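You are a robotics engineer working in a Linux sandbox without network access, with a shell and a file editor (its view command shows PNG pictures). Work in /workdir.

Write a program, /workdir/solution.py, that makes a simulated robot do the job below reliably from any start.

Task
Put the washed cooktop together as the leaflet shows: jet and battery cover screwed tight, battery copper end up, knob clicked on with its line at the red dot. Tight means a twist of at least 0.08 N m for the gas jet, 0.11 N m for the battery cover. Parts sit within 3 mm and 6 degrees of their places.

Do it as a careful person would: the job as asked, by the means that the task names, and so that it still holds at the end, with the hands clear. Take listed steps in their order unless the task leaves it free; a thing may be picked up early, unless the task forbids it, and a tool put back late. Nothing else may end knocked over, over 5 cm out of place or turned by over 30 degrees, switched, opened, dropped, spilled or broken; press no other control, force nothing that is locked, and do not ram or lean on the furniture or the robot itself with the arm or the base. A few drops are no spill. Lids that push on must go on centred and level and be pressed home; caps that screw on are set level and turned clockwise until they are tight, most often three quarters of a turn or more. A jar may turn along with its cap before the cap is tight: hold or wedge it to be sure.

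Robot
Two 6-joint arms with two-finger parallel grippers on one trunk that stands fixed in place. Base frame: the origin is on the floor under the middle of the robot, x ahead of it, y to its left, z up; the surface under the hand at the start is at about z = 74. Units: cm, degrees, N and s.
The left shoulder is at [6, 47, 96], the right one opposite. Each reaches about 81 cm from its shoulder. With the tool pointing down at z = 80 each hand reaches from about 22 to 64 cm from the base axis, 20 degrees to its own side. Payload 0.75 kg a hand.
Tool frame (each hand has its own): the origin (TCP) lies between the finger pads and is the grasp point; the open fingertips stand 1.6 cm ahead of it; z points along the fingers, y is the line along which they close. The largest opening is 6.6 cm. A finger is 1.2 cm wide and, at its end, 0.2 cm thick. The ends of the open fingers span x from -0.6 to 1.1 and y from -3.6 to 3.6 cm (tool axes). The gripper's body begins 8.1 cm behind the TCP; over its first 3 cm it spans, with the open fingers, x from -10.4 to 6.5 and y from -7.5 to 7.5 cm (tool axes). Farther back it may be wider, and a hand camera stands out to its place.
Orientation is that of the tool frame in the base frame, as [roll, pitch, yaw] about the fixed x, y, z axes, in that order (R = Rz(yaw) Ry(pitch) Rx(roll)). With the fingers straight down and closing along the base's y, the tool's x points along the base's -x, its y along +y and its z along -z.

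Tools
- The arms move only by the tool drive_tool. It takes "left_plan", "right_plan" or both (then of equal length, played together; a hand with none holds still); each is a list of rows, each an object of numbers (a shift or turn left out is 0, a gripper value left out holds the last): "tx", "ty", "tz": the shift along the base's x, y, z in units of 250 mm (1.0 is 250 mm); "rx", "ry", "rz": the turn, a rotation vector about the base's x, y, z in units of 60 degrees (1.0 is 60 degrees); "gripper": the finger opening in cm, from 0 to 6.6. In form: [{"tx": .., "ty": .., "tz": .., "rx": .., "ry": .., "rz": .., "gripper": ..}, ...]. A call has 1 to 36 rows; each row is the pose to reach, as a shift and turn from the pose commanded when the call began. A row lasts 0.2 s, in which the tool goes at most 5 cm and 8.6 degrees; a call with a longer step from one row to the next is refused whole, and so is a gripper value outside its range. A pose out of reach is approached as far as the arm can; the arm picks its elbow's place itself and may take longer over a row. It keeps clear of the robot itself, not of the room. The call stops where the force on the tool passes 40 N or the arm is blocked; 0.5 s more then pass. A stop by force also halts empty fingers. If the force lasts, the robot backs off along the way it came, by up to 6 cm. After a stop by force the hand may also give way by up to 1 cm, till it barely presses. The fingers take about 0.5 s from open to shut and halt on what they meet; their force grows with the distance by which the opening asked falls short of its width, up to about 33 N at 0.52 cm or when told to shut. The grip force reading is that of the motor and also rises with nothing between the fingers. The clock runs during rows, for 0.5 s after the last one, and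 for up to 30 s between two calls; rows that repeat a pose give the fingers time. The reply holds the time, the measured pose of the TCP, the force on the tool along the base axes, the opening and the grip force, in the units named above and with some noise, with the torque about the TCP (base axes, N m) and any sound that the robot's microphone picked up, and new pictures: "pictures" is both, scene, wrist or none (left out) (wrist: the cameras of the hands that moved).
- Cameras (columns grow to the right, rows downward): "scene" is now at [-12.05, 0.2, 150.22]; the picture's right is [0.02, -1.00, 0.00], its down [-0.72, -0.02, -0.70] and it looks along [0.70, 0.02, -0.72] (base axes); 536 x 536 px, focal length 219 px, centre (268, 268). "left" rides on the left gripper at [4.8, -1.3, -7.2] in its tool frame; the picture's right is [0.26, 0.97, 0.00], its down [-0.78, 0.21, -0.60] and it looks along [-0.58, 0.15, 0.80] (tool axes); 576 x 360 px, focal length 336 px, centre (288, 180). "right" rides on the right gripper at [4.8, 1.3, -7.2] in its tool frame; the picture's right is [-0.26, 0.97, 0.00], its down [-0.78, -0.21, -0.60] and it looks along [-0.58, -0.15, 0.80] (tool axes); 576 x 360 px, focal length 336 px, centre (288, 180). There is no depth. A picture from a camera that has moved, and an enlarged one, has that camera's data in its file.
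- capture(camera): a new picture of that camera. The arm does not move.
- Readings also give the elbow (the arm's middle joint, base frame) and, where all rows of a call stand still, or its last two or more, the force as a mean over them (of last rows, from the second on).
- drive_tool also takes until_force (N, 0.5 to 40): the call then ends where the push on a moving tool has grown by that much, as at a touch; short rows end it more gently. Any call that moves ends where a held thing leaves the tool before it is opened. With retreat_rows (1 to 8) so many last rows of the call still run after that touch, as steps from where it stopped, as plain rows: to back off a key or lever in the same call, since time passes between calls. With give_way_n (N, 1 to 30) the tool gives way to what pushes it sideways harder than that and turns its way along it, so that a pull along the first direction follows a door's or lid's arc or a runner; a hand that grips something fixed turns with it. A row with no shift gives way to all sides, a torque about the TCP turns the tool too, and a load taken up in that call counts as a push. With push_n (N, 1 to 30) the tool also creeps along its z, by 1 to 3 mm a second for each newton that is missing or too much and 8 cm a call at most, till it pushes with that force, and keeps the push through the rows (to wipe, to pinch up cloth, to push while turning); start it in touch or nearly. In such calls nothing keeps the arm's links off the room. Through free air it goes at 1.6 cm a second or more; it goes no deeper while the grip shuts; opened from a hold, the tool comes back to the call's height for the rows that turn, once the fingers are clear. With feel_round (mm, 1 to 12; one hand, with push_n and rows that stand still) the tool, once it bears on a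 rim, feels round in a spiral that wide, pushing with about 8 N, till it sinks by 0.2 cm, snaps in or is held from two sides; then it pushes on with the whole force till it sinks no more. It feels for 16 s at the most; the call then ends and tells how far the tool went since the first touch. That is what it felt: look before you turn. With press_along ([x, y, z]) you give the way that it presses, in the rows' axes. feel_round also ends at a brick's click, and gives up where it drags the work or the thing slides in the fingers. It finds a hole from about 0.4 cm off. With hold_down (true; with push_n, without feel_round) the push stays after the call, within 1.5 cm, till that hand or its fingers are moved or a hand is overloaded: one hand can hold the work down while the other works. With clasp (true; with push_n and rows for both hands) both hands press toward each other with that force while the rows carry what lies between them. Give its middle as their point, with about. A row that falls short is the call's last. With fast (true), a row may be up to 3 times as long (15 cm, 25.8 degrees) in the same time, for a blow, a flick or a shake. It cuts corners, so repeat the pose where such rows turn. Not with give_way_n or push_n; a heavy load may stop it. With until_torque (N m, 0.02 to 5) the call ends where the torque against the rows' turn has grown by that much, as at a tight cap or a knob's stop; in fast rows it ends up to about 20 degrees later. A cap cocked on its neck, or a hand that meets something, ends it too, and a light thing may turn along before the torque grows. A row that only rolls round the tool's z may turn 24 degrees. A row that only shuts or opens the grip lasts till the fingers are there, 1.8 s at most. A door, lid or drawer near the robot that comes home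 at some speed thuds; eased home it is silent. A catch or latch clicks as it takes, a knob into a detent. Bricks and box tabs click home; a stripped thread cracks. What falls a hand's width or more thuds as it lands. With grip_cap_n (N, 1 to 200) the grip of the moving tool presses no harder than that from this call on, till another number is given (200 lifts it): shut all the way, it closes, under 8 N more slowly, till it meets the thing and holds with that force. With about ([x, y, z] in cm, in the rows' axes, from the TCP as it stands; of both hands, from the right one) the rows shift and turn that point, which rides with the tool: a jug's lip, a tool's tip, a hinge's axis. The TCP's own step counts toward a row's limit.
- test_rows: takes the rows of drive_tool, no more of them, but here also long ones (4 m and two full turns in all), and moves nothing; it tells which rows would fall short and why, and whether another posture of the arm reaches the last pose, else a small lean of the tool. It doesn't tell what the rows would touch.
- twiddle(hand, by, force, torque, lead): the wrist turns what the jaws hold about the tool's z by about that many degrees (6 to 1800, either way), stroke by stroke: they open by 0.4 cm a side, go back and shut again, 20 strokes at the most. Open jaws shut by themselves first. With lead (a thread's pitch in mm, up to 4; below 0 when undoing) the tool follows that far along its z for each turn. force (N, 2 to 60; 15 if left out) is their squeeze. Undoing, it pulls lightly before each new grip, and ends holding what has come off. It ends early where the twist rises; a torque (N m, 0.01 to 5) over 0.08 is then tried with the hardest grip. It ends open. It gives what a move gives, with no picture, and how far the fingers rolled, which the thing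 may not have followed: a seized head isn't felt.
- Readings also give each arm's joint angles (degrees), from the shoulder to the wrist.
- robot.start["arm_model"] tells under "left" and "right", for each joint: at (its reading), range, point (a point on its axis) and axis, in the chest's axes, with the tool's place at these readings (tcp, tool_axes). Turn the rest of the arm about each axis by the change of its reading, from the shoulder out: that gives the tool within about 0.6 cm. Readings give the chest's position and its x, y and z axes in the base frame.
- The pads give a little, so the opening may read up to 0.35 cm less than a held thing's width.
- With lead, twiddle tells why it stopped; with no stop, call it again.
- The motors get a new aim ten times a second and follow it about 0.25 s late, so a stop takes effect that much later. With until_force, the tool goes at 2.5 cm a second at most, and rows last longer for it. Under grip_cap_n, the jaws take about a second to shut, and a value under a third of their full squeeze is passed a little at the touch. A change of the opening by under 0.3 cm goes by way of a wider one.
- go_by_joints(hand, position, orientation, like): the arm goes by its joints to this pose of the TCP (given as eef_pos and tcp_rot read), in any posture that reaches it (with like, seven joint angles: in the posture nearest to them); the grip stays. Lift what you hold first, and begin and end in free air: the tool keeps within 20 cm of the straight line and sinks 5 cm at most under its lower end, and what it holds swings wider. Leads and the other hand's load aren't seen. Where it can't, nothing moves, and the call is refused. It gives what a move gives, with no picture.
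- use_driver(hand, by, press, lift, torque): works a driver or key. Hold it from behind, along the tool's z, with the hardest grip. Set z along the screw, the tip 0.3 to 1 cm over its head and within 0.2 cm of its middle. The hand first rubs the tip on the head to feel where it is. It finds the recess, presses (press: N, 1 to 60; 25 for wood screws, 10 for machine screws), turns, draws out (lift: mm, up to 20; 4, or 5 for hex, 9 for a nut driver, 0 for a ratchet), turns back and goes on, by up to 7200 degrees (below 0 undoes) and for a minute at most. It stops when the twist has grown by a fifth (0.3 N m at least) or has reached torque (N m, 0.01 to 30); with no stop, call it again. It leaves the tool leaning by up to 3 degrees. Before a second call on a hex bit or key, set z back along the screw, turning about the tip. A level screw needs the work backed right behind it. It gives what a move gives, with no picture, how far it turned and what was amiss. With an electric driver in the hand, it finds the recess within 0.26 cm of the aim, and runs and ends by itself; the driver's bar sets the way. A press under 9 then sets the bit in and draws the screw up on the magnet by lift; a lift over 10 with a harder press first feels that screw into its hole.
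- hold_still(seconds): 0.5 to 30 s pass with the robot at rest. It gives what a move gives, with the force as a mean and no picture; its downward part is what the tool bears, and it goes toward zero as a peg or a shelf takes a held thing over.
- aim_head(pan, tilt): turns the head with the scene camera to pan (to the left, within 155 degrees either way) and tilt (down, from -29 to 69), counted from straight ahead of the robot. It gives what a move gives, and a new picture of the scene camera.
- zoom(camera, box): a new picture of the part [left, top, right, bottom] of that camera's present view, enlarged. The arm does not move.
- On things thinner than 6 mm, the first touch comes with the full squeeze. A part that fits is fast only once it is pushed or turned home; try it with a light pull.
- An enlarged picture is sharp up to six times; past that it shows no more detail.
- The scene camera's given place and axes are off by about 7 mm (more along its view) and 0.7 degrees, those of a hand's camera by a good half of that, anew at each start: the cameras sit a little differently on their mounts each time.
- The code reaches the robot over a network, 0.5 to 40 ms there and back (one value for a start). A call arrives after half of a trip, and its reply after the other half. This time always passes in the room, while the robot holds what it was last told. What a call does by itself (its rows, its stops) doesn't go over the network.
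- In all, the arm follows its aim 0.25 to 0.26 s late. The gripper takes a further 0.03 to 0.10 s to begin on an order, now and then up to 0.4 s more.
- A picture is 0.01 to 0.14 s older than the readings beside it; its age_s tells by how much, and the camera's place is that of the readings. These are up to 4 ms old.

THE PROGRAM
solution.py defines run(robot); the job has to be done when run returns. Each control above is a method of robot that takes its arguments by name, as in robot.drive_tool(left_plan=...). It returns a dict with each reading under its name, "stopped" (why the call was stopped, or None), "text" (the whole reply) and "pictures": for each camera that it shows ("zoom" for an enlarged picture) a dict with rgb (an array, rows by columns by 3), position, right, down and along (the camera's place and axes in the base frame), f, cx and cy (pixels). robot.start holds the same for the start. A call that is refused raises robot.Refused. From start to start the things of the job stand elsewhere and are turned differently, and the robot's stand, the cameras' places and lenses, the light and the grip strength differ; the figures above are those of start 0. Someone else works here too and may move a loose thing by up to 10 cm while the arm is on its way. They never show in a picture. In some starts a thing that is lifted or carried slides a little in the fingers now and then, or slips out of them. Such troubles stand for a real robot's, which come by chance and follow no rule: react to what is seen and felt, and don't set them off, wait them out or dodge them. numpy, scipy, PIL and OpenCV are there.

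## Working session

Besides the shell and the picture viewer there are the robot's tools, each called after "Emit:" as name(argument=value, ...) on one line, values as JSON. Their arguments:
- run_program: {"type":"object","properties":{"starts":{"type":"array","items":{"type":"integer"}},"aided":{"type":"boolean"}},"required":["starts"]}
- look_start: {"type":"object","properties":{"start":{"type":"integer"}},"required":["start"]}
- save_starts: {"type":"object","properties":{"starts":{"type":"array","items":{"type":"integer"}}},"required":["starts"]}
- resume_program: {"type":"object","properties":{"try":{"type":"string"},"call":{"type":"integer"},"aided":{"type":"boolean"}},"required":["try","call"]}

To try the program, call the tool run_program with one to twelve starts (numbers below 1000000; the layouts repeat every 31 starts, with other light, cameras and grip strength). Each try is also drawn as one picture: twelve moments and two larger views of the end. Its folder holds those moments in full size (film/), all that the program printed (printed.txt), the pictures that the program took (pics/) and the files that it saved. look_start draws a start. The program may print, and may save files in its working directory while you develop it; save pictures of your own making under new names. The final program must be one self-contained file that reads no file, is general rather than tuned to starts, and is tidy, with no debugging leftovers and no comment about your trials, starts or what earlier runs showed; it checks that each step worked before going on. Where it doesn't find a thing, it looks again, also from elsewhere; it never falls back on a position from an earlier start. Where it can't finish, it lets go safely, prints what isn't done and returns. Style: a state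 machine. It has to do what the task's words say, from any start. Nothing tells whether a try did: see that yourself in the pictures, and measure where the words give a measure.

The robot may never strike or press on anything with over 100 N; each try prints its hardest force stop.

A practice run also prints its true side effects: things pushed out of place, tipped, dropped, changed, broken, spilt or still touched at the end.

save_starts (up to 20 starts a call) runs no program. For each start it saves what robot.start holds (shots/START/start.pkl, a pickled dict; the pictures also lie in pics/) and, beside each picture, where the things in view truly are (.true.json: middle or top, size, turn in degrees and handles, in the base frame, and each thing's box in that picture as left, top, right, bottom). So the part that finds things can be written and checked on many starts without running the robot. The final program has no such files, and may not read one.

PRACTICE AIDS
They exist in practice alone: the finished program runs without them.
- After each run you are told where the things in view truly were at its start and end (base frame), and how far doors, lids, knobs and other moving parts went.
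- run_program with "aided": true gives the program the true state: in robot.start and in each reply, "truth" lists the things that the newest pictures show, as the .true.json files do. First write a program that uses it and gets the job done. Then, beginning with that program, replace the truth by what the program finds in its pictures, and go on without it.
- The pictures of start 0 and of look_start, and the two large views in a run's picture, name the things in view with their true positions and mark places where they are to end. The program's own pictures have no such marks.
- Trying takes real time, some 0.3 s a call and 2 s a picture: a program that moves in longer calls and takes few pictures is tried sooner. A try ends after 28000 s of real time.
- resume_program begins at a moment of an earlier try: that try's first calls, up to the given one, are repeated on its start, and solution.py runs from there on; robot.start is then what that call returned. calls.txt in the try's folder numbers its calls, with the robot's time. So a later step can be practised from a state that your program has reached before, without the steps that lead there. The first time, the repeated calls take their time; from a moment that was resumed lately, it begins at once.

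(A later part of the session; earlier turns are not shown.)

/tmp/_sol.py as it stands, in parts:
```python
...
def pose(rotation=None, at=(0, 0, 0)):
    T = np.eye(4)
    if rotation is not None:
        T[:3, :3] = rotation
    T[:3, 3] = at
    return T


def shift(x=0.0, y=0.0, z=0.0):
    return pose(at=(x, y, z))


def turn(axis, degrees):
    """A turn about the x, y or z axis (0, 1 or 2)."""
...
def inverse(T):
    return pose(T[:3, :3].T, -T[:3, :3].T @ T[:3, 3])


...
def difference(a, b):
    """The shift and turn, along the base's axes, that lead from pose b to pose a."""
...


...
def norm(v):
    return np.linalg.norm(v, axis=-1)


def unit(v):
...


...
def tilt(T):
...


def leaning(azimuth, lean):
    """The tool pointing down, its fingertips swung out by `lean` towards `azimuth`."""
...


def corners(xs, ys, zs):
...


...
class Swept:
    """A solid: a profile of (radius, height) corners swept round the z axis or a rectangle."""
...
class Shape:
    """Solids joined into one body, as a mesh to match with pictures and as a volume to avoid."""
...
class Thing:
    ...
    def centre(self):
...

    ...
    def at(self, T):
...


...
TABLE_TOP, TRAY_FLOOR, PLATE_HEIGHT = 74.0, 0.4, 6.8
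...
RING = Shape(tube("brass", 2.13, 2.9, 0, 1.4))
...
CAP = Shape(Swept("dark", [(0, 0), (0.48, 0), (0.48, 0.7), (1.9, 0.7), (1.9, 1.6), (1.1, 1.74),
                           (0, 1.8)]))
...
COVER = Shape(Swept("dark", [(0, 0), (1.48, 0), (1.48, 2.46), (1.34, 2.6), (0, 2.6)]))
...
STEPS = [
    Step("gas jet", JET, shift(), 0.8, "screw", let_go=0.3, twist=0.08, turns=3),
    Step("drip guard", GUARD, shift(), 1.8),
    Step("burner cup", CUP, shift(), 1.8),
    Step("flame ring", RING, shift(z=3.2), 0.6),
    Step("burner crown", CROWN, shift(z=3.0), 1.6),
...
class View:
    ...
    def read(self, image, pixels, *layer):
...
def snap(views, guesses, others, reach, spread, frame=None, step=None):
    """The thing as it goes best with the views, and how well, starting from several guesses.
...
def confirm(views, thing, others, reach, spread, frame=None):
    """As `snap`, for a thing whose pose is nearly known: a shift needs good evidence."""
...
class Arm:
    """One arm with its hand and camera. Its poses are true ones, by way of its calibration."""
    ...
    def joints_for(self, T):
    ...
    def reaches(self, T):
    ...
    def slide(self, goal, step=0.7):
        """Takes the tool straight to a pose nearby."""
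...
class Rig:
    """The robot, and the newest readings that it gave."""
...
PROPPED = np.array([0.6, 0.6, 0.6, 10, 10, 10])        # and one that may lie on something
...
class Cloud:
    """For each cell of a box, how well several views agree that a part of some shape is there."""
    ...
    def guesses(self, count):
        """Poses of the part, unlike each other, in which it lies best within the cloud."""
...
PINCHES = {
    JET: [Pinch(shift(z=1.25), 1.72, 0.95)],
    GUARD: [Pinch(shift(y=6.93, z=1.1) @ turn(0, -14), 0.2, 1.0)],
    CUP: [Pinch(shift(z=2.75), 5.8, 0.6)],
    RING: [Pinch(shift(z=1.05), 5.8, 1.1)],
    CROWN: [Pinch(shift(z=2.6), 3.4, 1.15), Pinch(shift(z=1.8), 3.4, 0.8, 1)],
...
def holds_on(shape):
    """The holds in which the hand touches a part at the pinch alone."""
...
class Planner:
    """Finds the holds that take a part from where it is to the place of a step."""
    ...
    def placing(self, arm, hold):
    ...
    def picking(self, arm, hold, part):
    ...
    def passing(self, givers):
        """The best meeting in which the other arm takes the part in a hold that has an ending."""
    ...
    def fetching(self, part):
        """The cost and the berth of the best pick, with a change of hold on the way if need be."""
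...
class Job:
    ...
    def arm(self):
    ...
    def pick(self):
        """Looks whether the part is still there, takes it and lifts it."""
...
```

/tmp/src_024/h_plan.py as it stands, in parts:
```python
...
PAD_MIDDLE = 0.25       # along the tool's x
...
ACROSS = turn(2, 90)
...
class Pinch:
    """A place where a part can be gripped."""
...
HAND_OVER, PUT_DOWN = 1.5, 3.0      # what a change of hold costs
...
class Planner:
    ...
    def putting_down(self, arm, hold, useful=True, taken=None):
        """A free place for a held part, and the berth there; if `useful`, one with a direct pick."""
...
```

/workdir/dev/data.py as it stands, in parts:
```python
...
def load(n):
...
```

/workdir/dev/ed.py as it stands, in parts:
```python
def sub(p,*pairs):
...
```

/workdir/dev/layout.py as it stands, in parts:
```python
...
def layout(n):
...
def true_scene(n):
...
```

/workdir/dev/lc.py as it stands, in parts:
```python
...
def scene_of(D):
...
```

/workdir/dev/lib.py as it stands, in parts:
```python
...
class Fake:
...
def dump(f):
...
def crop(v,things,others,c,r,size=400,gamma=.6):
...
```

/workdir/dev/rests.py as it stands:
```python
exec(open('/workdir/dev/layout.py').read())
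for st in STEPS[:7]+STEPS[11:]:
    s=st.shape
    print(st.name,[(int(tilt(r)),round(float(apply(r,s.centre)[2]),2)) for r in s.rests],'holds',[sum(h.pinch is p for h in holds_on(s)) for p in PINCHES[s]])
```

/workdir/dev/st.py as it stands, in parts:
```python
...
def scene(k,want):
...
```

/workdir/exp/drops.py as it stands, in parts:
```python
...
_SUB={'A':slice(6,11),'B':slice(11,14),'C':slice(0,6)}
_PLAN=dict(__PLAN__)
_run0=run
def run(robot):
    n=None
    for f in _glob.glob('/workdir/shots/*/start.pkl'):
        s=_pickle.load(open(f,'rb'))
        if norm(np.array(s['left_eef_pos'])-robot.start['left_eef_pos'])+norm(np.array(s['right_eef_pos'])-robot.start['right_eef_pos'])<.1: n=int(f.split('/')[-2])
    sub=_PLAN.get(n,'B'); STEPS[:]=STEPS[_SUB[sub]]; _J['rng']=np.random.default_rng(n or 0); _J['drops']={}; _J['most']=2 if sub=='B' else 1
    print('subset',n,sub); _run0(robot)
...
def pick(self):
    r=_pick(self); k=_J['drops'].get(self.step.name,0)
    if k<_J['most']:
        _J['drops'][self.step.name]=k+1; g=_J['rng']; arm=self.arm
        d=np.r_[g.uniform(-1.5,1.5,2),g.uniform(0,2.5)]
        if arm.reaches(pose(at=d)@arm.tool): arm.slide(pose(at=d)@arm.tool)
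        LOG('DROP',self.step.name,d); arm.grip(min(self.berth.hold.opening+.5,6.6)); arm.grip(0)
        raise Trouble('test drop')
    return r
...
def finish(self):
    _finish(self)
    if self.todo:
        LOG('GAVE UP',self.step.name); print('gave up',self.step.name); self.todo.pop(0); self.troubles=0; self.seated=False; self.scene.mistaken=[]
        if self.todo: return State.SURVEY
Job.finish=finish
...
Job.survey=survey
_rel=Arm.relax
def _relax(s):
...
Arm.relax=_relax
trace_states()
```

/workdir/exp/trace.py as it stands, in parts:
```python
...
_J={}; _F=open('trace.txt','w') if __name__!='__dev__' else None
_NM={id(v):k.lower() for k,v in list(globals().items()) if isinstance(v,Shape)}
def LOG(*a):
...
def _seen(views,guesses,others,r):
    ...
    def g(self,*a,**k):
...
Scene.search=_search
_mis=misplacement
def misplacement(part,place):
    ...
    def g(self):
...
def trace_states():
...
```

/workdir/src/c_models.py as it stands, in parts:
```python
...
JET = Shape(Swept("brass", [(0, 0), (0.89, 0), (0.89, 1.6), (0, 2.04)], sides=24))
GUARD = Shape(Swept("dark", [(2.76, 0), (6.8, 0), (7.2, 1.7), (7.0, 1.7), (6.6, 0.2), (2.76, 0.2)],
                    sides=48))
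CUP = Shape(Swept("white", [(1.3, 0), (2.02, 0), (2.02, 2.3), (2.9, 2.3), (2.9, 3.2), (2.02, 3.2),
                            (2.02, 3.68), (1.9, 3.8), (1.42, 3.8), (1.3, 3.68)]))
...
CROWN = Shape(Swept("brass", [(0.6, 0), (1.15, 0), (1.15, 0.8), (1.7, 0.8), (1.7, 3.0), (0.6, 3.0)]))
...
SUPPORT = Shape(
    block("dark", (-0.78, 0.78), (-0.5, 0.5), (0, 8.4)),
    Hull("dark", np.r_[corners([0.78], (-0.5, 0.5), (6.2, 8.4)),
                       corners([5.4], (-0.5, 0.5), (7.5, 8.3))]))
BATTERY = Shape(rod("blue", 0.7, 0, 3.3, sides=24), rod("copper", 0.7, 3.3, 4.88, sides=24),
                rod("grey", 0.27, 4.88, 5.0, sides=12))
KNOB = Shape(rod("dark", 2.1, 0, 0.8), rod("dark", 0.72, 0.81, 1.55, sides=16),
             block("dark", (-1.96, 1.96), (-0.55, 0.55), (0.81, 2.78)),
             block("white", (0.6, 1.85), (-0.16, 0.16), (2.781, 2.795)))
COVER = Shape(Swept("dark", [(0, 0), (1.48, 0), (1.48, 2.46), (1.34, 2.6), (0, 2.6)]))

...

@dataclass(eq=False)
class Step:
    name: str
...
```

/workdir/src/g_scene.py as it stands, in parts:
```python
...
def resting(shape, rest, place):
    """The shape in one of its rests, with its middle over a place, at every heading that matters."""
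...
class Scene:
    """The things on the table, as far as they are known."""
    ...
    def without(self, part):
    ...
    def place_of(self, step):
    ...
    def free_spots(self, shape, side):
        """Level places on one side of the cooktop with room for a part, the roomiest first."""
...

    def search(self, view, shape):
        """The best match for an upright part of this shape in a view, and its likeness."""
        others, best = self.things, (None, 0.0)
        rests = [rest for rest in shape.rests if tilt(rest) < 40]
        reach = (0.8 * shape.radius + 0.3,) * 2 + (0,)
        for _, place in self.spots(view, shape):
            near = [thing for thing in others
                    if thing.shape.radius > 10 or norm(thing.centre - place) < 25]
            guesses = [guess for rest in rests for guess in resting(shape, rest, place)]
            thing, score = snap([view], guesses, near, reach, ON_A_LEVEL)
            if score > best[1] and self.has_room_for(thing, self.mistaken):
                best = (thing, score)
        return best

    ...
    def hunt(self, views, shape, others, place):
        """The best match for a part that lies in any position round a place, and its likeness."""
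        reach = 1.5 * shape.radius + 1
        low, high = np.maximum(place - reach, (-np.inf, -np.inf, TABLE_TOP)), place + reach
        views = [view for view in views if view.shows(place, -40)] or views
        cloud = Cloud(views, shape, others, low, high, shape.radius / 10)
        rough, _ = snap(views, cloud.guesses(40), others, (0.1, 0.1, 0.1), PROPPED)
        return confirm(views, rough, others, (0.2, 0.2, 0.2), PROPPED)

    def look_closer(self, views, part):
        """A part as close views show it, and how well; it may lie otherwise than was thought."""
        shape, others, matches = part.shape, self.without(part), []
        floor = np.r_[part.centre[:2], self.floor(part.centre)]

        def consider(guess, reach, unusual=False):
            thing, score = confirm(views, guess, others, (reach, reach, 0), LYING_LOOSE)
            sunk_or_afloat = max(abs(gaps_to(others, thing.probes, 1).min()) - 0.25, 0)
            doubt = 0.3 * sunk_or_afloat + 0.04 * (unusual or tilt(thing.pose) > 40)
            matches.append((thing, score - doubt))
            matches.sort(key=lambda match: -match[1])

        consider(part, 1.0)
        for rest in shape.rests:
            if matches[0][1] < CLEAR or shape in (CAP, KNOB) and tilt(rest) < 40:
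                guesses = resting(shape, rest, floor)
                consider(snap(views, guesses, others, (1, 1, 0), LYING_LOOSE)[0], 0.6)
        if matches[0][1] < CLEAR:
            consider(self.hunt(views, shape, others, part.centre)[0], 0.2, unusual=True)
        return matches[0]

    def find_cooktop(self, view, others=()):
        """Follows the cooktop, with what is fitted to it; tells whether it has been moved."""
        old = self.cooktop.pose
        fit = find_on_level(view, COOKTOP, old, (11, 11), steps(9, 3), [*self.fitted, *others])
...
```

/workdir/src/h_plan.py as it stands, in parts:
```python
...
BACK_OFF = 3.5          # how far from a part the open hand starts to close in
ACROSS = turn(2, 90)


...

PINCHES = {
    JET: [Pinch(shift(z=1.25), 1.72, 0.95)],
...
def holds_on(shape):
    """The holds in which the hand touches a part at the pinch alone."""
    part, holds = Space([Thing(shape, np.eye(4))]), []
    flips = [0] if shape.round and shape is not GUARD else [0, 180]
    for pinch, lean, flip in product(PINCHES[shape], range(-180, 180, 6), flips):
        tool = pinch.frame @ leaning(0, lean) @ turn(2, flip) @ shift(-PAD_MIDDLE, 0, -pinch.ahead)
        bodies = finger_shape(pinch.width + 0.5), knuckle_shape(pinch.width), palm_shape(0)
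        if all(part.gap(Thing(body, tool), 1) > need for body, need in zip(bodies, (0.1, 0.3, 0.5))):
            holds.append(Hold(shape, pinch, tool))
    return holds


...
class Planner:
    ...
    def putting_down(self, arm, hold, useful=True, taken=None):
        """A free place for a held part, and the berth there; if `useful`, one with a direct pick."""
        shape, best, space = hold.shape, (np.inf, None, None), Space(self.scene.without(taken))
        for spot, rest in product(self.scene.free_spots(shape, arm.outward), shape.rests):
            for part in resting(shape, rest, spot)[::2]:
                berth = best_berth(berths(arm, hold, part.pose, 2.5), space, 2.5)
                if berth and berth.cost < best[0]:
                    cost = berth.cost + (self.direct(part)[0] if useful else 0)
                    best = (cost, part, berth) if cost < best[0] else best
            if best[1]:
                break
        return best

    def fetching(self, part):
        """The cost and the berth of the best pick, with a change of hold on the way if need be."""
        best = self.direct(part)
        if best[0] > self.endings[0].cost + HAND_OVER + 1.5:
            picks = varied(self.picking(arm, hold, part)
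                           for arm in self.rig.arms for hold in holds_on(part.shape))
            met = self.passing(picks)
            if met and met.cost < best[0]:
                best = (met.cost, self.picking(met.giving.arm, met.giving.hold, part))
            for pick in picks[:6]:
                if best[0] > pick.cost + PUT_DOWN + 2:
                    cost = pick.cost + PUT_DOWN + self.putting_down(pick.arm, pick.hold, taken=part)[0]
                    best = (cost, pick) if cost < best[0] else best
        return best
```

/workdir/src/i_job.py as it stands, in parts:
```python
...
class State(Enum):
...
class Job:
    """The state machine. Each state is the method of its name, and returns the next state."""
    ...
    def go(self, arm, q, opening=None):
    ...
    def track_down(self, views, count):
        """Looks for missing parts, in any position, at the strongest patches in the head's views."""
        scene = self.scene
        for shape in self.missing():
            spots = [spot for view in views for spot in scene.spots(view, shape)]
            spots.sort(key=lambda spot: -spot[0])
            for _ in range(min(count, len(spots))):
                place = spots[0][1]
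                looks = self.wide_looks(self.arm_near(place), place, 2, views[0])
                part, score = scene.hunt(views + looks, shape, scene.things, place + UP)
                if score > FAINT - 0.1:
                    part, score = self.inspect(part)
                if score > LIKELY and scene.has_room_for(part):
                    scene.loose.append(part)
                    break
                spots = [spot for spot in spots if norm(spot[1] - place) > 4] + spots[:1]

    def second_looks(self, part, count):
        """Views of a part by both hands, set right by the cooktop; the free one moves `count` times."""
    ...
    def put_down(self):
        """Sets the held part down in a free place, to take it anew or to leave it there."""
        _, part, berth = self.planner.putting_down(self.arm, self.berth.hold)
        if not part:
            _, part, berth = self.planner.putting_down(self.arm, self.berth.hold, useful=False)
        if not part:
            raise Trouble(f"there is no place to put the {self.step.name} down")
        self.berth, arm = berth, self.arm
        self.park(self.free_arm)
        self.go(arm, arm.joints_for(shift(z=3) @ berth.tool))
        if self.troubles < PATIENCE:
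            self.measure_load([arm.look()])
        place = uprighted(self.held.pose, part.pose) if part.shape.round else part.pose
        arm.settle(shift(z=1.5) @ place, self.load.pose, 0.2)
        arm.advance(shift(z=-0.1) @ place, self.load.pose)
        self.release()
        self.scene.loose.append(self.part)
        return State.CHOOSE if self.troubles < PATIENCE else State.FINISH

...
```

```bash
cd /workdir && cat > /tmp/t2.py <<'EOF'
exec(open('/workdir/dev/hb.py').read().split("if __name__=='__main__':\n    C=")[0])
K=[k for k in pickle.load(open('/tmp/hb.pkl','rb')) if 'guard' not in k[1]]
K=[(d,n,None) for d,n,s,t in K]+[('/workdir/runs/024_start104',n+'_choose_cap',shift(62.47,-22.35,74.95)) for n in('o025','o045')]
K=K[int(sys.argv[1])::2]
def ok(a,b):
    ang=np.degrees(np.arccos(np.clip(a.pose[:3,2]@b.pose[:3,2],-1,1)))
    if a.shape in(RING,COVER): ang=min(ang,180-ang)
    return norm(a.centre-b.centre)<.3 and ang<10
def sym(g):
    c=pose(at=g.shape.centre); return g.at(g.pose@c@turn(0,180)@inverse(c))
rng=np.random.default_rng(1); tot=np.zeros(4); T=np.zeros(4)
for d,n,P in K:
    D=dump(d+'/'+n+'.pkl'); sc=scene_of(D); V=D['v']; t=D['t'] if P is None else Thing(CAP,P); shape=t.shape; others=sc.things
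    place=t.centre+np.r_[rng.uniform(-.7,.7,2)*shape.radius,0]
    reach = 1.5 * shape.radius + 1
    low, high = np.maximum(place - reach, (-np.inf, -np.inf, TABLE_TOP)), place + reach
    G=Cloud(V,shape,others,low,high,shape.radius/10).guesses(40); R=[]
    def fin(r): return confirm(V,r,others,(.2,.2,.2),PROPPED)
    t0=time.time(); R.append(fin(snap(V,G,others,(.1,)*3,PROPPED)[0])); T[0]+=time.time()-t0
    t0=time.time(); R.append(fin(snap(V,G,others,(shape.radius/4,)*3,PROPPED)[0])); T[1]+=time.time()-t0
    t0=time.time(); R.append(fin(max((snap(V,G[k::4],others,(shape.radius/4,)*3,PROPPED) for k in range(4)),key=lambda m:m[1])[0])); T[2]+=time.time()-t0
    t0=time.time(); r=R[1]
    for _ in range(2):
        c=r[0]; H=[c.at(pose(Rotation.from_rotvec(v,degrees=True).as_matrix(),c.centre)@pose(at=-c.centre)@c.pose) for v in corners(*[(-20,0,20)]*3)]
        r=max(r,fin(snap(V,H+[sym(h) for h in H],others,(shape.radius/4,)*3,PROPPED)[0]),key=lambda m:m[1])
    R.append(r); T[3]+=time.time()-t0
    tot+=[ok(r[0],t) for r in R]
    print(os.path.basename(d),n,[('Y' if ok(r[0],t) else 'n')+'%.2f'%r[1] for r in R],flush=True)
print(tot,len(K),T)
EOF
(python3 /tmp/t2.py 0 > /tmp/o0.txt 2>&1 &); python3 /tmp/t2.py 1 > /tmp/o1.txt 2>&1; sleep 20; cat /tmp/o0.txt /tmp/o1.txt
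```

```text
026_start0 o001_choose_support ['n0.27', 'n0.29', 'n0.29', 'n0.40']
026_start16 o001_choose_jet ['Y0.71', 'n0.69', 'n0.69', 'Y0.70']
026_start16 o025_choose_cup ['n0.33', 'Y0.65', 'Y0.65', 'Y0.65']
026_start16 o044_choose_crown ['n0.39', 'Y0.59', 'Y0.59', 'Y0.59']
026_start16 o053_choose_cap ['Y0.66', 'Y0.66', 'Y0.66', 'Y0.66']
026_start2 o020_choose_cover ['Y0.60', 'Y0.62', 'Y0.64', 'Y0.62']
026_start20 o016_choose_cup ['n0.56', 'n0.56', 'n0.56', 'n0.56']
026_start20 o035_choose_crown ['Y0.62', 'Y0.63', 'Y0.63', 'Y0.63']
026_start20 o050_choose_cap ['Y0.67', 'Y0.67', 'Y0.67', 'Y0.67']
026_start3 o035_choose_support ['Y0.57', 'Y0.57', 'Y0.57', 'Y0.59']
026_start5 o088_choose_cover ['Y0.59', 'Y0.61', 'Y0.61', 'Y0.61']
026_start7 o014_choose_support ['n0.35', 'n0.44', 'n0.44', 'n0.45']
026_start9 o017_choose_knob ['Y0.60', 'n0.34', 'Y0.60', 'n0.41']
024_start104 o025_choose_cap ['Y0.61', 'Y0.60', 'Y0.60', 'Y0.60']
[ 9.  9. 10. 10.] 14 [18.13 18.49 38.91 42.96]
026_start0 o018_choose_support ['n0.53', 'n0.58', 'n0.58', 'n0.59']
026_start16 o005_choose_jet ['Y0.69', 'Y0.70', 'Y0.70', 'Y0.70']
026_start16 o038_choose_ring ['Y0.69', 'Y0.70', 'Y0.70', 'Y0.70']
026_start16 o048_choose_crown ['n0.33', 'Y0.47', 'Y0.47', 'n0.66']
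026_start2 o009_choose_knob ['Y0.63', 'Y0.64', 'Y0.64', 'Y0.64']
026_start20 o003_choose_jet ['Y0.63', 'Y0.63', 'Y0.63', 'Y0.65']
026_start20 o029_choose_ring ['Y0.58', 'Y0.67', 'Y0.67', 'Y0.69']
026_start20 o039_choose_crown ['Y0.60', 'Y0.59', 'Y0.59', 'Y0.60']
026_start3 o001_choose_support ['n0.42', 'n0.53', 'n0.53', 'n0.53']
026_start5 o031_choose_knob ['Y0.56', 'Y0.48', 'Y0.48', 'Y0.53']
026_start7 o001_choose_support ['n0.43', 'n0.50', 'n0.50', 'n0.58']
026_start9 o001_choose_battery ['n0.45', 'Y0.64', 'Y0.64', 'Y0.64']
026_start9 o041_choose_cover ['Y0.59', 'Y0.59', 'Y0.59', 'Y0.63']
024_start104 o045_choose_cap ['Y0.57', 'Y0.57', 'Y0.57', 'Y0.57']
[ 9. 11. 11. 10.] 14 [17.09 16.81 32.98 39.49]
```

```bash
cd /workdir && cat > /tmp/t3.py <<'EOF'
exec(open('/workdir/dev/lc.py').read().split("if __name__")[0])
rows=[]
for d,n in (('026_start0','o018'),('026_start7','o014'),('026_start3','o035')):
    D=dump(f'/workdir/runs/{d}/{n}_choose_support.pkl'); sc=scene_of(D); V=D['v']; t=D['t']; shape=t.shape; others=sc.things
    place=t.centre+(1.5,-1,0)
    reach = 1.5 * shape.radius + 1
    low, high = np.maximum(place - reach, (-np.inf, -np.inf, TABLE_TOP)), place + reach
    G=Cloud(V,shape,others,low,high,shape.radius/10).guesses(40)
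    r=max((snap(V,G[k::4],others,(shape.radius/4,)*3,PROPPED) for k in range(4)),key=lambda m:m[1]); r=confirm(V,r[0],others,(.2,.2,.2),PROPPED)
    print(d,r[1],difference(r[0].pose,t.pose),r[0].centre-t.centre,[(k,int(norm(difference(g.pose,t.pose)[3:]))) for k,g in enumerate(G) if norm(difference(g.pose,t.pose)[3:])<40])
    ims=[crop(v,[t],others,t.centre,7,300) for v in V]+[crop(v,[r[0]],others,t.centre,7,300) for v in V]
    rows.append(np.hstack(ims))
cv2.imwrite('/tmp/m.jpg',np.vstack(rows)[...,::-1])
EOF
python3 /tmp/t3.py
```

```text
026_start0 0.7291295192189232 [ 0.   -0.   -0.01  0.07 -0.04 -0.02] [ 0. -0. -0.] [(0, 5), (2, 20), (6, 20), (8, 19), (11, 15), (19, 32)]
026_start7 0.378303670054105 [  -3.7     9.18    1.09   -8.36  -55.62 -152.19] [-2.12  0.9   4.03] [(10, 29), (15, 35), (16, 38), (23, 37), (25, 32), (26, 35), (33, 27)]
026_start3 0.23200097351350704 [ -1.34   5.56   1.84 -77.51 -45.38 -81.83] [ 2.71 -1.63  1.99] []
```

View /tmp/m.jpg

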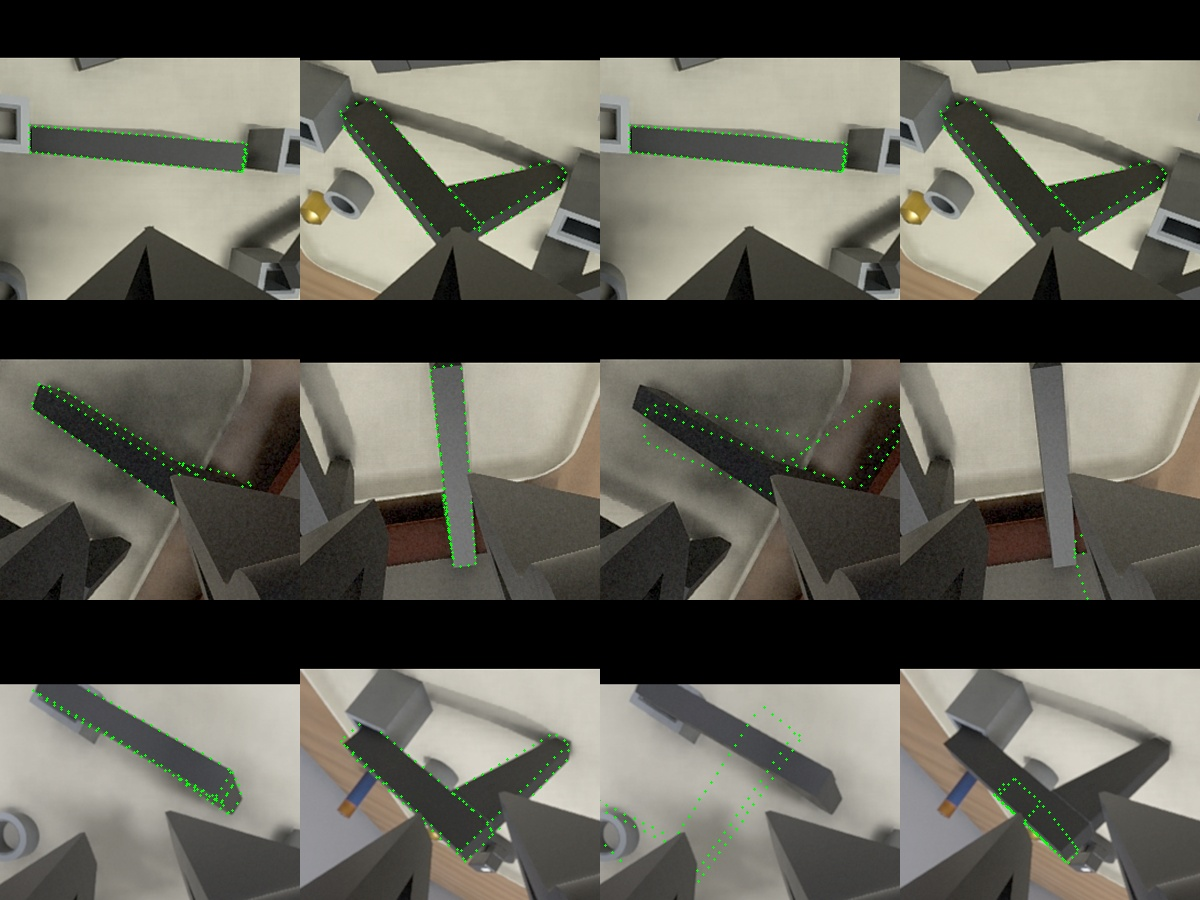

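```bash
cd /workdir && cat dev/ed.py && cat > /tmp/e.py <<'EOF'
exec(open('/workdir/dev/ed.py').read())
sub('src/g_scene.py',('''        cloud = Cloud(views, shape, others, low, high, shape.radius / 10)
        rough, _ = snap(views, cloud.guesses(40), others, (0.1, 0.1, 0.1), PROPPED)
        return confirm(views, rough, others, (0.2, 0.2, 0.2), PROPPED)
''','''        guesses = Cloud(views, shape, others, low, high, shape.radius / 10).guesses(40)
        rough, _ = max((snap(views, guesses[k::4], others, np.full(3, shape.radius / 4), PROPPED)
                        for k in range(4)), key=lambda match: match[1])
        return confirm(views, rough, others, (0.2, 0.2, 0.2), PROPPED)
'''))
EOF
python3 /tmp/e.py
cat > dev/enum.py.txt <<'EOF'
EOF
rm dev/enum.py.txt
cat > dev/p3.py <<'EOF'
# which rests can be fetched: p3.py START shape-names...
exec(open('/workdir/dev/layout.py').read())
rig=Rig(Fake(0)); n=int(sys.argv[1])
def desc(b): return '%s%d l%d'%(b.arm.side[0],PINCHES[b.hold.shape].index(b.hold.pinch),180-tilt(b.tool))
for name in sys.argv[2:]:
    k=[i for i,s in enumerate(STEPS) if s.shape is SH[name]][0]; st=STEPS[k]; sc=true_scene(n)
    for s in STEPS[:k+1]:
        P=[p for p in sc.loose if p.shape is s.shape]
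        if P: sc.loose.remove(P[0])
        if s is not st: sc.fitted.append(Thing(s.shape,sc.place_of(s)))
    pl=Planner(rig,sc,st)
    spots=[next(sc.free_spots(st.shape,side)) for side in (1,-1)]
    for rest in st.shape.rests:
        out=[]; t=time.time()
        for spot in spots:
            R=resting(st.shape,rest,spot)
            for p in R[1::8] or R:
                sc.loose.append(p); c,pick=pl.fetching(p); o='--'
                if pick:
                    pp=pl.placing(pick.arm,pick.hold)
                    if pp and pp.cost+pick.cost<c+.01: o='D'
                    else:
                        m=pl.passing([pick]); o='HO' if m and m.cost<c+.01 else 'PUT'
                    o+=' %s %.1f'%(desc(pick),c)
                elif any(pl.picking(a,h,p) for a in rig.arms for h in holds_on(p.shape)): o='pick-only'
                out.append(o); sc.loose.remove(p)
        print(name,int(tilt(rest)),' | '.join(out),'%.0fs'%(time.time()-t),flush=True)
EOF
(timeout 560 python3 dev/p3.py 0 jet battery cover cap crown > /tmp/o0.txt 2>&1 &); timeout 560 python3 dev/p3.py 0 support knob ring cup > /tmp/o1.txt 2>&1; cat /tmp/o0.txt /tmp/o1.txt
```

```text
def sub(p,*pairs):
    p='/workdir/'+p; s=open(p).read()
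    for a,b in pairs:
        assert a in s,(p,a)
        s=s.replace(a,b)
    open(p,'w').write(s)
jet 0 D l0 l30 1.9 | D r0 l24 1.6 2s
jet 89 HO l0 l0 5.2 | HO l0 l36 4.7 | HO l0 l41 4.8 | D r0 l35 5.0 | PUT r0 l0 9.0 | HO r0 l18 5.4 11s
jet 153 -- | -- | -- | -- | -- | -- 4s
battery 0 D l0 l6 0.0 | D r0 l11 0.3 6s
battery 89 HO l2 l0 2.7 | HO l2 l0 2.7 | HO l2 l0 2.7 | HO r2 l6 2.8 | HO r2 l6 3.1 | HO r2 l0 2.7 15s
support 0 D l2 l48 2.3 | D l2 l48 2.9 | D l2 l48 2.2 | D r2 l41 1.5 | D r2 l35 2.1 | HO r0 l30 3.7 4s
support 89 -- | -- | -- | -- | -- | -- 2s
support 89 -- | -- | -- | -- | -- | -- 2s
support 89 D l2 l36 2.5 | D l3 l30 2.7 | D l2 l36 2.3 | HO r3 l36 4.8 | HO r3 l30 5.0 | D r3 l30 2.5 2s
support 58 HO l0 l1 2.9 | HO l0 l1 2.9 | HO l0 l13 3.0 | HO r0 l10 3.5 | HO r1 l4 3.6 | HO r0 l7 3.3 7s
support 178 HO l5 l30 3.1 | HO l5 l30 3.1 | HO l5 l12 3.2 | HO r6 l4 3.5 | HO r5 l30 3.5 | HO r6 l7 3.6 8s
knob 0 D l0 l30 1.2 | D l0 l30 0.9 | D l0 l30 1.0 | D r0 l6 0.1 | D r0 l6 0.3 | D r0 l11 0.3 3s
knob 128 -- | -- | -- | -- | -- | -- 2s
knob 128 -- | -- | -- | -- | -- | -- 2s
knob 179 HO l5 l24 3.0 | HO l5 l17 3.0 | HO l5 l24 3.0 | HO r5 l0 3.5 | HO r5 l12 3.6 | HO r5 l12 3.5 5s
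knob 93 D l0 l45 2.0 | D l0 l45 2.5 | D l0 l57 2.2 | D r3 l27 2.9 | D r0 l45 2.2 | D r0 l57 2.0 2s
knob 93 HO l5 l20 2.9 | HO l5 l3 3.0 | HO l5 l26 2.9 | HO r5 l2 3.6 | HO r5 l3 3.7 | HO r5 l3 3.7 9s
ring 0 D l0 l35 0.7 | D r0 l30 0.5 3s
ring 180 -- | -- 1s
ring 89 D l0 l42 0.7 | D l0 l42 1.2 | D l0 l35 0.9 | D r0 l41 0.7 | D r0 l36 1.5 | HO r0 l12 2.7 3s
cup 0 D l0 l24 0.6 | D r0 l18 0.5 2s
cup 180 -- | -- 1s
cup 69 D l0 l33 0.3 | D l0 l33 1.0 | D l0 l33 0.4 | D r0 l39 0.3 | D r0 l21 1.0 | HO r0 l26 3.2 2s
```

```bash
cd /workdir && sleep 45; cat /tmp/o0.txt
```

```text
jet 0 D l0 l30 1.9 | D r0 l24 1.6 2s
jet 89 HO l0 l0 5.2 | HO l0 l36 4.7 | HO l0 l41 4.8 | D r0 l35 5.0 | PUT r0 l0 9.0 | HO r0 l18 5.4 11s
jet 153 -- | -- | -- | -- | -- | -- 4s
battery 0 D l0 l6 0.0 | D r0 l11 0.3 6s
battery 89 HO l2 l0 2.7 | HO l2 l0 2.7 | HO l2 l0 2.7 | HO r2 l6 2.8 | HO r2 l6 3.1 | HO r2 l0 2.7 15s
battery 164 HO l2 l20 2.5 | HO l2 l3 2.5 | HO l2 l20 2.5 | HO r2 l20 2.5 | HO r2 l14 2.5 | HO r2 l25 2.5 27s
cover 0 D l0 l11 0.8 | D r0 l18 2.1 4s
cover 180 -- | -- 2s
cover 89 D l0 l41 2.2 | D l0 l41 2.9 | D l0 l54 2.7 | HO r0 l0 3.4 | D r0 l42 3.6 | D r0 l42 3.5 3s
cover 134 HO l0 l2 4.2 | HO l0 l3 4.3 | HO l0 l11 4.3 | HO r0 l2 3.3 | HO r0 l7 3.3 | HO r0 l11 3.4 7s
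cap 0 D l0 l30 0.6 | D r0 l35 0.6 3s
cap 176 -- | -- 2s
cap 26 D l0 l10 0.2 | D l0 l10 0.3 | D r0 l8 0.7 | D r0 l14 1.3 2s
cap 89 D l0 l42 0.7 | D l0 l29 0.9 | D r0 l23 2.2 | HO r0 l23 3.5 2s
crown 0 D l0 l24 0.6 | D r0 l30 0.6 4s
crown 180 HO l1 l0 2.9 | HO r1 l35 3.2 7s
crown 89 D l0 l42 0.8 | D l0 l40 1.3 | D l0 l29 1.0 | D r0 l35 1.1 | HO r0 l35 3.0 | D r0 l32 3.0 5s
crown 55 D l0 l19 0.2 | D l0 l7 0.5 | D l0 l20 0.3 | D r0 l34 0.3 | HO r0 l35 3.2 | D r0 l32 0.7 4s
```

```bash
cd /workdir && cat > /tmp/t3.py <<'EOF'
exec(open('/workdir/dev/lc.py').read().split("if __name__")[0])
ims=[]
for f in ('026_start16/o038_choose_ring','026_start20/o029_choose_ring','026_start9/o041_choose_cover','026_start16/o048_choose_crown','026_start16/o005_choose_jet','026_start20/o016_choose_cup'):
    D=dump(f'/workdir/runs/{f}.pkl'); t=D['t']
    ims+=[crop(v,[],[],t.centre,t.shape.radius*1.3,300) for v in D['v']]
cv2.imwrite('/tmp/m.jpg',np.vstack([np.hstack(ims[k:k+4]) for k in (0,4,8)])[...,::-1])
EOF
python3 /tmp/t3.py
```

```text
(no output)
```

View /tmp/m.jpg

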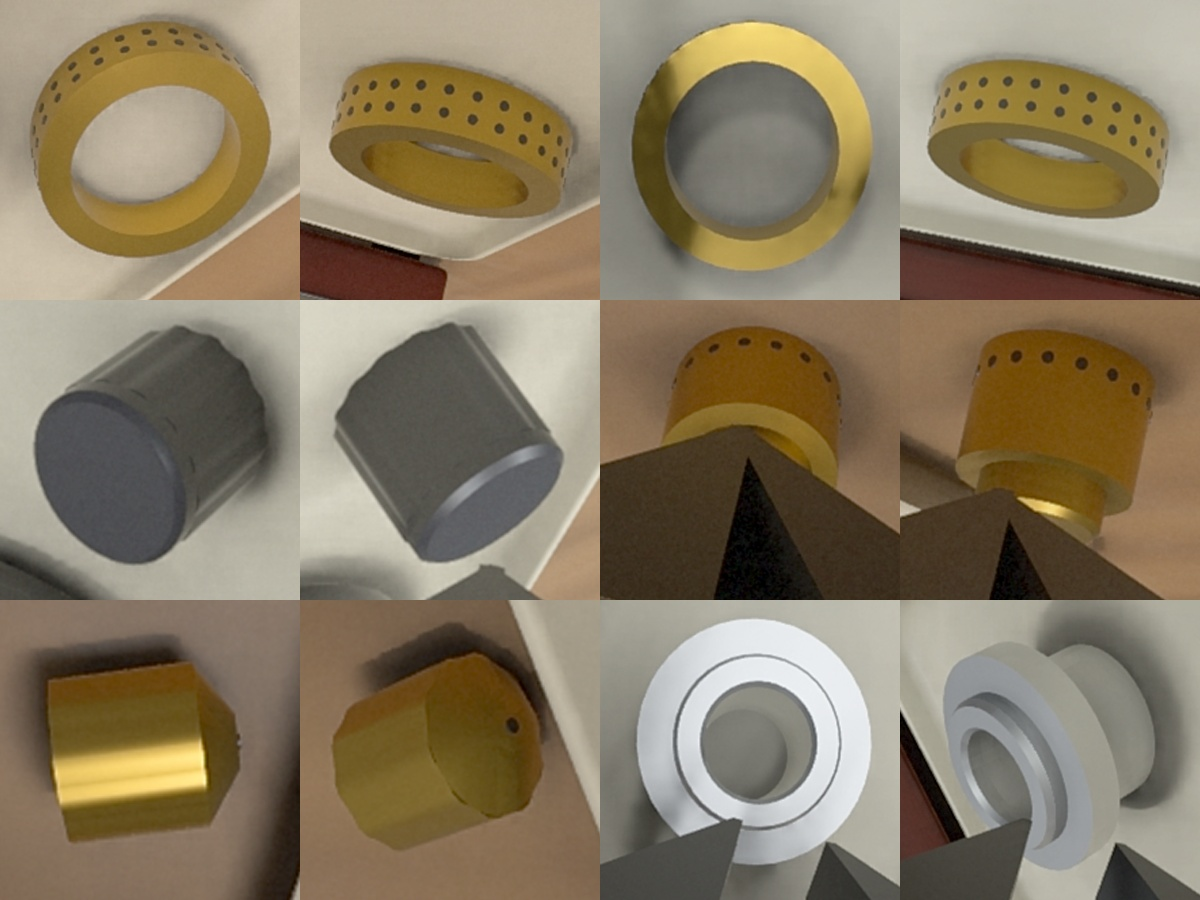

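```bash
cd /workdir && cat > /tmp/e.py <<'EOF'
exec(open('/workdir/dev/ed.py').read())
s=open('/workdir/src/h_plan.py').read()
a=s.index('PINCHES = {'); b=s.index('@dataclass(eq=False)\nclass Hold')
s=s[:a]+'''# The first pinch of each part suits it upright; the others are also for a part that has fallen.
PINCHES = {
    JET: [Pinch(shift(z=1.25), 1.72, 0.95), Pinch(shift(z=0.6), 1.72, 1.15, 1.5)],
    GUARD: [Pinch(shift(y=6.93, z=1.1) @ turn(0, -14), 0.2, 1.0)],
    CUP: [Pinch(shift(z=2.75), 5.8, 0.6), Pinch(shift(z=0.8), 4.04, 0.9, 2)],
    RING: [Pinch(shift(z=1.05), 5.8, 1.1)],
    CROWN: [Pinch(shift(z=2.6), 3.4, 1.15), Pinch(shift(z=1.8), 3.4, 0.8, 1),
            Pinch(shift(z=1.5) @ ENDWISE, 3.0, 0.8, 2)],
    CAP: [Pinch(shift(z=1.2), 3.8, 1.05), Pinch(shift(z=0.95), 3.8, 1.15, 1.5)],
    SUPPORT: [Pinch(shift(0, 0, 5.0), 1.0, 0.4), Pinch(shift(0.2, 0, 7.3), 1.0, 0.3, 0.1),
              Pinch(shift(2.2, 0, 7.6), 1.0, 0.5, 0.5), Pinch(shift(4.2, 0, 7.9), 1.0, 0.8, 1.5),
              Pinch(shift(z=4.2) @ ACROSS, 1.56, 0.9, 0.3), Pinch(shift(z=3.1) @ ACROSS, 1.56, 0.8, 0.2),
              Pinch(shift(z=1.5), 1.0, 0.6, 0.5),
              *[Pinch(shift(z=z) @ ACROSS, 1.56, 1.35, 1.5) for z in (5.0, 3.4, 1.6)],
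              Pinch(shift(2.2, 0, 7.5) @ ENDWISE @ turn(2, 8), 1.77, 1.35, 2.5)],
    BATTERY: [Pinch(shift(z=4.4), 1.4, 0.9), Pinch(shift(z=2.8), 1.4, 1.2, 1),
              Pinch(shift(z=0.8), 1.4, 1.2, 1), Pinch(shift(z=2.5) @ ENDWISE, 5.0, 1.15, 2)],
    KNOB: [Pinch(shift(z=2.3), 1.15, 0.95, skew=15), Pinch(shift(z=2.35), 1.15, 1.1, 0.7, skew=60),
           *[Pinch(shift(x, 0, 2.35), 1.15, 1.1, 1.2, skew=30) for x in (-1, 1)],
           Pinch(shift(z=2.1) @ ACROSS, 3.9, 0.6, 0.8),
           *[Pinch(shift(z=0.4) @ turn(2, angle), 4.2, 1.1, 1.5) for angle in (0, 90)]],
    COVER: [Pinch(shift(z=1.7), 2.96, 0.7), Pinch(shift(z=0.7), 2.96, 1.0, 1.5),
            Pinch(shift(z=1.3) @ ENDWISE, 2.6, 0.8, 2)],
}


'''+s[b:]
open('/workdir/src/h_plan.py','w').write(s)
sub('src/h_plan.py',('ACROSS = turn(2, 90)\n','ACROSS, ENDWISE = turn(2, 90), turn(0, 90)\n'),
('''        tool = pinch.frame @ leaning(0, lean) @ turn(2, flip) @ shift(-PAD_MIDDLE, 0, -pinch.ahead)
''','''        if shape.round and lean and pinch.frame[2, 1] > 0.9:
            continue
        tool = pinch.frame @ leaning(0, lean) @ turn(2, flip) @ shift(-PAD_MIDDLE, 0, -pinch.ahead)
'''),
('''        for spot, rest in product(self.scene.free_spots(shape, arm.outward), shape.rests):
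''','''        firm = [rest for rest in shape.rests if (60 if shape is SUPPORT else -1) < tilt(rest) < 100]
        for spot, rest in product(self.scene.free_spots(shape, arm.outward), firm if useful else shape.rests):
'''),
('''                    best = (cost, pick) if cost < best[0] else best
        return best''','''                    best = (cost, pick) if cost < best[0] else best
            if picks and not best[1]:
                best = (picks[0].cost + 5 * PUT_DOWN, picks[0])
        return best'''))
sub('src/i_job.py',('''        if not part:
            _, part, berth = self.planner.putting_down(self.arm, self.berth.hold, useful=False)
''','''        if not part:
            self.troubles += 1
            _, part, berth = self.planner.putting_down(self.arm, self.berth.hold, useful=False)
'''))
sub('src/c_models.py',('''COVER = Shape(Swept("dark", [(0, 0), (1.48, 0), (1.48, 2.46), (1.34, 2.6), (0, 2.6)]))''',
'''COVER = Shape(Swept("dark", [(0, 2.25), (1.12, 2.25), (1.12, 0), (1.48, 0), (1.48, 2.46), (1.34, 2.6),
                             (0, 2.6)]))'''))
sub('src/g_scene.py',('''            consider(self.hunt(views, shape, others, part.centre)[0], 0.2, unusual=True)
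        return matches[0]
''','''            consider(self.hunt(views, shape, others, part.centre)[0], 0.2, unusual=True)
        part, score = matches[0]
        if shape is RING and tilt(part.pose) > 90:      # it is the same either way up
            part = part.at(part.pose @ shift(z=2 * shape.centre[2]) @ turn(0, 180))
        return part, score
'''))
EOF
python3 /tmp/e.py; python3 dev/rests.py; (timeout 560 python3 dev/p3.py 0 jet cover cap cup > /tmp/o0.txt 2>&1 &); timeout 560 python3 dev/p3.py 0 support knob > /tmp/o1.txt 2>&1; sleep 20; cat /tmp/o0.txt /tmp/o1.txt
```

```text
gas jet [(0, 1.02), (89, 0.89), (153, 0.91)] holds [60, 60]
drip guard [(0, 0.85), (180, 0.85)] holds [36]
burner cup [(0, 1.9), (180, 1.9), (69, 2.56)] holds [60, 34]
flame ring [(0, 0.7), (180, 0.7), (89, 2.9)] holds [60]
burner crown [(0, 1.5), (180, 1.5), (89, 1.7), (55, 1.8)] holds [60, 60, 1]
burner cap [(0, 0.9), (176, 0.9), (26, 1.02), (89, 1.9)] holds [60, 60]
pan support 1 [(0, 4.2), (89, 0.5), (89, 0.5), (89, 3.09), (58, 0.9), (178, 4.17)] holds [111, 104, 102, 97, 88, 96, 89, 78, 96, 100, 86]
battery [(0, 2.5), (89, 0.7), (164, 2.48)] holds [60, 60, 60, 1]
knob [(0, 1.4), (128, 1.28), (128, 1.28), (179, 1.39), (93, 2.05), (93, 2.05)] holds [62, 64, 67, 67, 120, 120, 120]
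battery cover [(0, 1.3), (180, 1.3), (89, 1.48)] holds [60, 60, 1]
jet 0 D l0 l30 1.9 | D r0 l24 1.6 5s
jet 89 HO l1 l12 4.8 | HO l1 l18 4.3 | HO l1 l12 4.4 | D r0 l35 5.0 | PUT r0 l0 9.0 | HO r1 l12 4.6 30s
jet 153 HO l1 l3 4.2 | HO l1 l2 4.2 | HO l1 l14 4.2 | HO r1 l9 4.4 | HO r1 l18 4.5 | HO r1 l11 4.5 12s
cover 0 D l0 l11 0.8 | D r0 l18 2.1 8s
cover 180 HO l1 l0 4.7 | HO r1 l18 3.9 5s
cover 89 D l0 l41 2.2 | D l0 l41 2.9 | D l0 l54 2.7 | HO r0 l0 3.4 | D r0 l42 3.6 | D r0 l42 3.5 5s
cap 0 D l0 l30 0.6 | D r0 l35 0.6 5s
cap 176 HO l1 l2 3.2 | HO r1 l33 3.9 5s
cap 26 D l0 l10 0.2 | D l0 l10 0.3 | D r0 l8 0.7 | D r0 l14 1.3 2s
cap 89 D l0 l42 0.7 | D l0 l29 0.9 | D r0 l23 2.2 | HO r0 l23 3.5 4s
cup 0 D l0 l24 0.6 | D r0 l18 0.5 2s
cup 180 HO l1 l18 3.2 | HO r1 l0 3.2 5s
support 0 D l2 l48 2.3 | D l2 l48 2.9 | D l2 l48 2.2 | D r2 l41 1.5 | D r2 l35 2.1 | HO r0 l30 3.7 5s
support 89 HO l8 l0 4.2 | HO l8 l0 4.2 | HO l9 l0 4.0 | HO r9 l5 4.9 | D r7 l17 3.9 | HO r9 l0 4.8 3s
support 89 HO l9 l0 4.2 | HO l9 l0 4.2 | HO l8 l0 4.0 | HO r8 l0 4.7 | HO r9 l0 4.4 | HO r8 l0 4.4 4s
support 89 D l2 l36 2.5 | D l3 l30 2.7 | D l2 l36 2.3 | HO r3 l36 4.8 | HO r3 l30 5.0 | D r3 l30 2.5 2s
support 58 HO l0 l1 2.9 | HO l0 l1 2.9 | HO l0 l13 3.0 | HO r0 l10 3.5 | HO r1 l4 3.6 | HO r0 l7 3.3 9s
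support 178 HO l5 l30 3.1 | HO l5 l30 3.1 | HO l5 l12 3.2 | HO r6 l4 3.5 | HO r5 l30 3.5 | HO r6 l7 3.6 13s
knob 0 D l0 l30 1.2 | D l0 l30 0.9 | D l0 l30 1.0 | D r0 l6 0.1 | D r0 l6 0.3 | D r0 l11 0.3 3s
knob 128 HO l6 l3 2.9 | HO l6 l9 2.9 | HO l6 l2 3.0 | HO r6 l8 3.6 | HO r6 l3 3.5 | HO r6 l2 3.4 5s
knob 128 HO l6 l8 2.8 | HO l6 l8 2.9 | HO l6 l2 2.7 | HO r6 l9 3.5 | HO r6 l2 3.6 | HO r6 l3 3.5 5s
knob 179 HO l5 l24 3.0 | HO l5 l17 3.0 | HO l6 l18 2.9 | HO r5 l0 3.5 | HO r6 l0 3.4 | HO r5 l12 3.5 9s
knob 93 D l0 l45 2.0 | D l0 l45 2.5 | D l0 l57 2.2 | D r3 l27 2.9 | D r0 l45 2.2 | D r0 l57 2.0 2s
knob 93 HO l5 l20 2.9 | HO l5 l3 3.0 | HO l5 l26 2.9 | HO r5 l2 3.6 | HO r5 l3 3.7 | HO r5 l3 3.7 9s
```

```bash
cd /workdir && cat > /tmp/e.py <<'EOF'
exec(open('/workdir/dev/ed.py').read())
sub('src/i_job.py',('''            spots = [spot for view in views for spot in scene.spots(view, shape)]
            spots.sort(key=lambda spot: -spot[0])
            for _ in range(min(count, len(spots))):
                place = spots[0][1]
''','''            for place in scene.likely_places(views, shape)[:count]:
'''),('''                    break
                spots = [spot for spot in spots if norm(spot[1] - place) > 4] + spots[:1]
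''','''                    break
'''))
sub('src/g_scene.py',('''    def search(self, view, shape):''','''    def likely_places(self, views, shape):
        """The places of the spots in several views, each once, the strongest first."""
        spots, places = [spot for view in views for spot in self.spots(view, shape)], []
        for _, place in sorted(spots, key=lambda spot: -spot[0]):
            if all(norm(place - other) > 4 for other in places):
                places.append(place)
        return places

    def search(self, view, shape):'''))
s=open('/workdir/exp/drops.py').read()
s=s.replace("STEPS[:]=STEPS[_SUB[sub]];","_J['sub']=STEPS[_SUB[sub]]; STEPS[:]=_J['sub']+[x for x in STEPS if x not in _J['sub']];")
s=s.replace('''        d=np.r_[g.uniform(-1.5,1.5,2),g.uniform(0,2.5)]
        if arm.reaches(pose(at=d)@arm.tool): arm.slide(pose(at=d)@arm.tool)
''','''        to=unit((self.scene.cooktop.centre-arm.tool[:3,3])*(1,1,0))
        d=np.r_[g.uniform(-1.5,1.5,2),g.uniform(0,5)]+to*g.uniform(0,6)
        try:
            if arm.reaches(pose(at=d)@arm.tool): self.go(arm,arm.joints_for(pose(at=d)@arm.tool))
        except Trouble: pass
''')
s=s.replace("trace_states()","""_choose=Job.choose
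def choose(self):
    if self.todo and self.step not in _J['sub']: self.todo=[]
    return _choose(self)
Job.choose=choose
trace_states()""")
s=s.replace("        if self.todo: return State.SURVEY","        if self.todo and self.step in _J['sub']: return State.SURVEY")
s=s[:s.index('_rel=Arm.relax')]+s[s.index('_choose=Job'):]
open('/workdir/exp/drops.py','w').write(s)
s=open('/workdir/exp/trace.py').read()
s=s.replace("_mis=misplacement",'''_hu=Scene.hunt
def _hunt(self,views,shape,others,place):
    st=_J['state']; _J['state']='survey'; t=_time.process_time(); r=_hu(self,views,shape,others,place); _J['state']=st
    LOG('     hunt',_NM[id(shape)],place,len(views),'->',r[1],r[0].centre,tilt(r[0].pose),'cpu',_time.process_time()-t); return r
Scene.hunt=_hunt
_lc=Scene.look_closer
def _look_closer(self,views,part):
    st=_J['state']; _J['state']='survey'; r=_lc(self,views,part); _J['state']='closer'; _seen(views,[part],self.without(part),r); _J['state']=st; return r
Scene.look_closer=_look_closer
_mis=misplacement''')
open('/workdir/exp/trace.py','w').write(s)
EOF
python3 /tmp/e.py; python3 dev/lint.py; sed "s/__PLAN__/{0:'A',3:'A',7:'A',11:'A',5:'B',12:'B',16:'C',21:'C'}/" exp/drops.py > /tmp/drops.py; ./build.sh exp/trace.py /tmp/drops.py; df -h /workdir | tail -1; rm -rf runs/01[0-9]_* runs/00*; df -h /workdir | tail -1
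```

```text
undefined set()
unused ['align', 'check', 'choose', 'click', 'hand_over', 'insert', 'put_down', 'recover', 'start_thread', 'tighten']
self attrs missing set()
2463 solution.py
/dev/vda        252G  8.0G   74G  10% /
/dev/vda        252G  6.8G   75G   9% /
```

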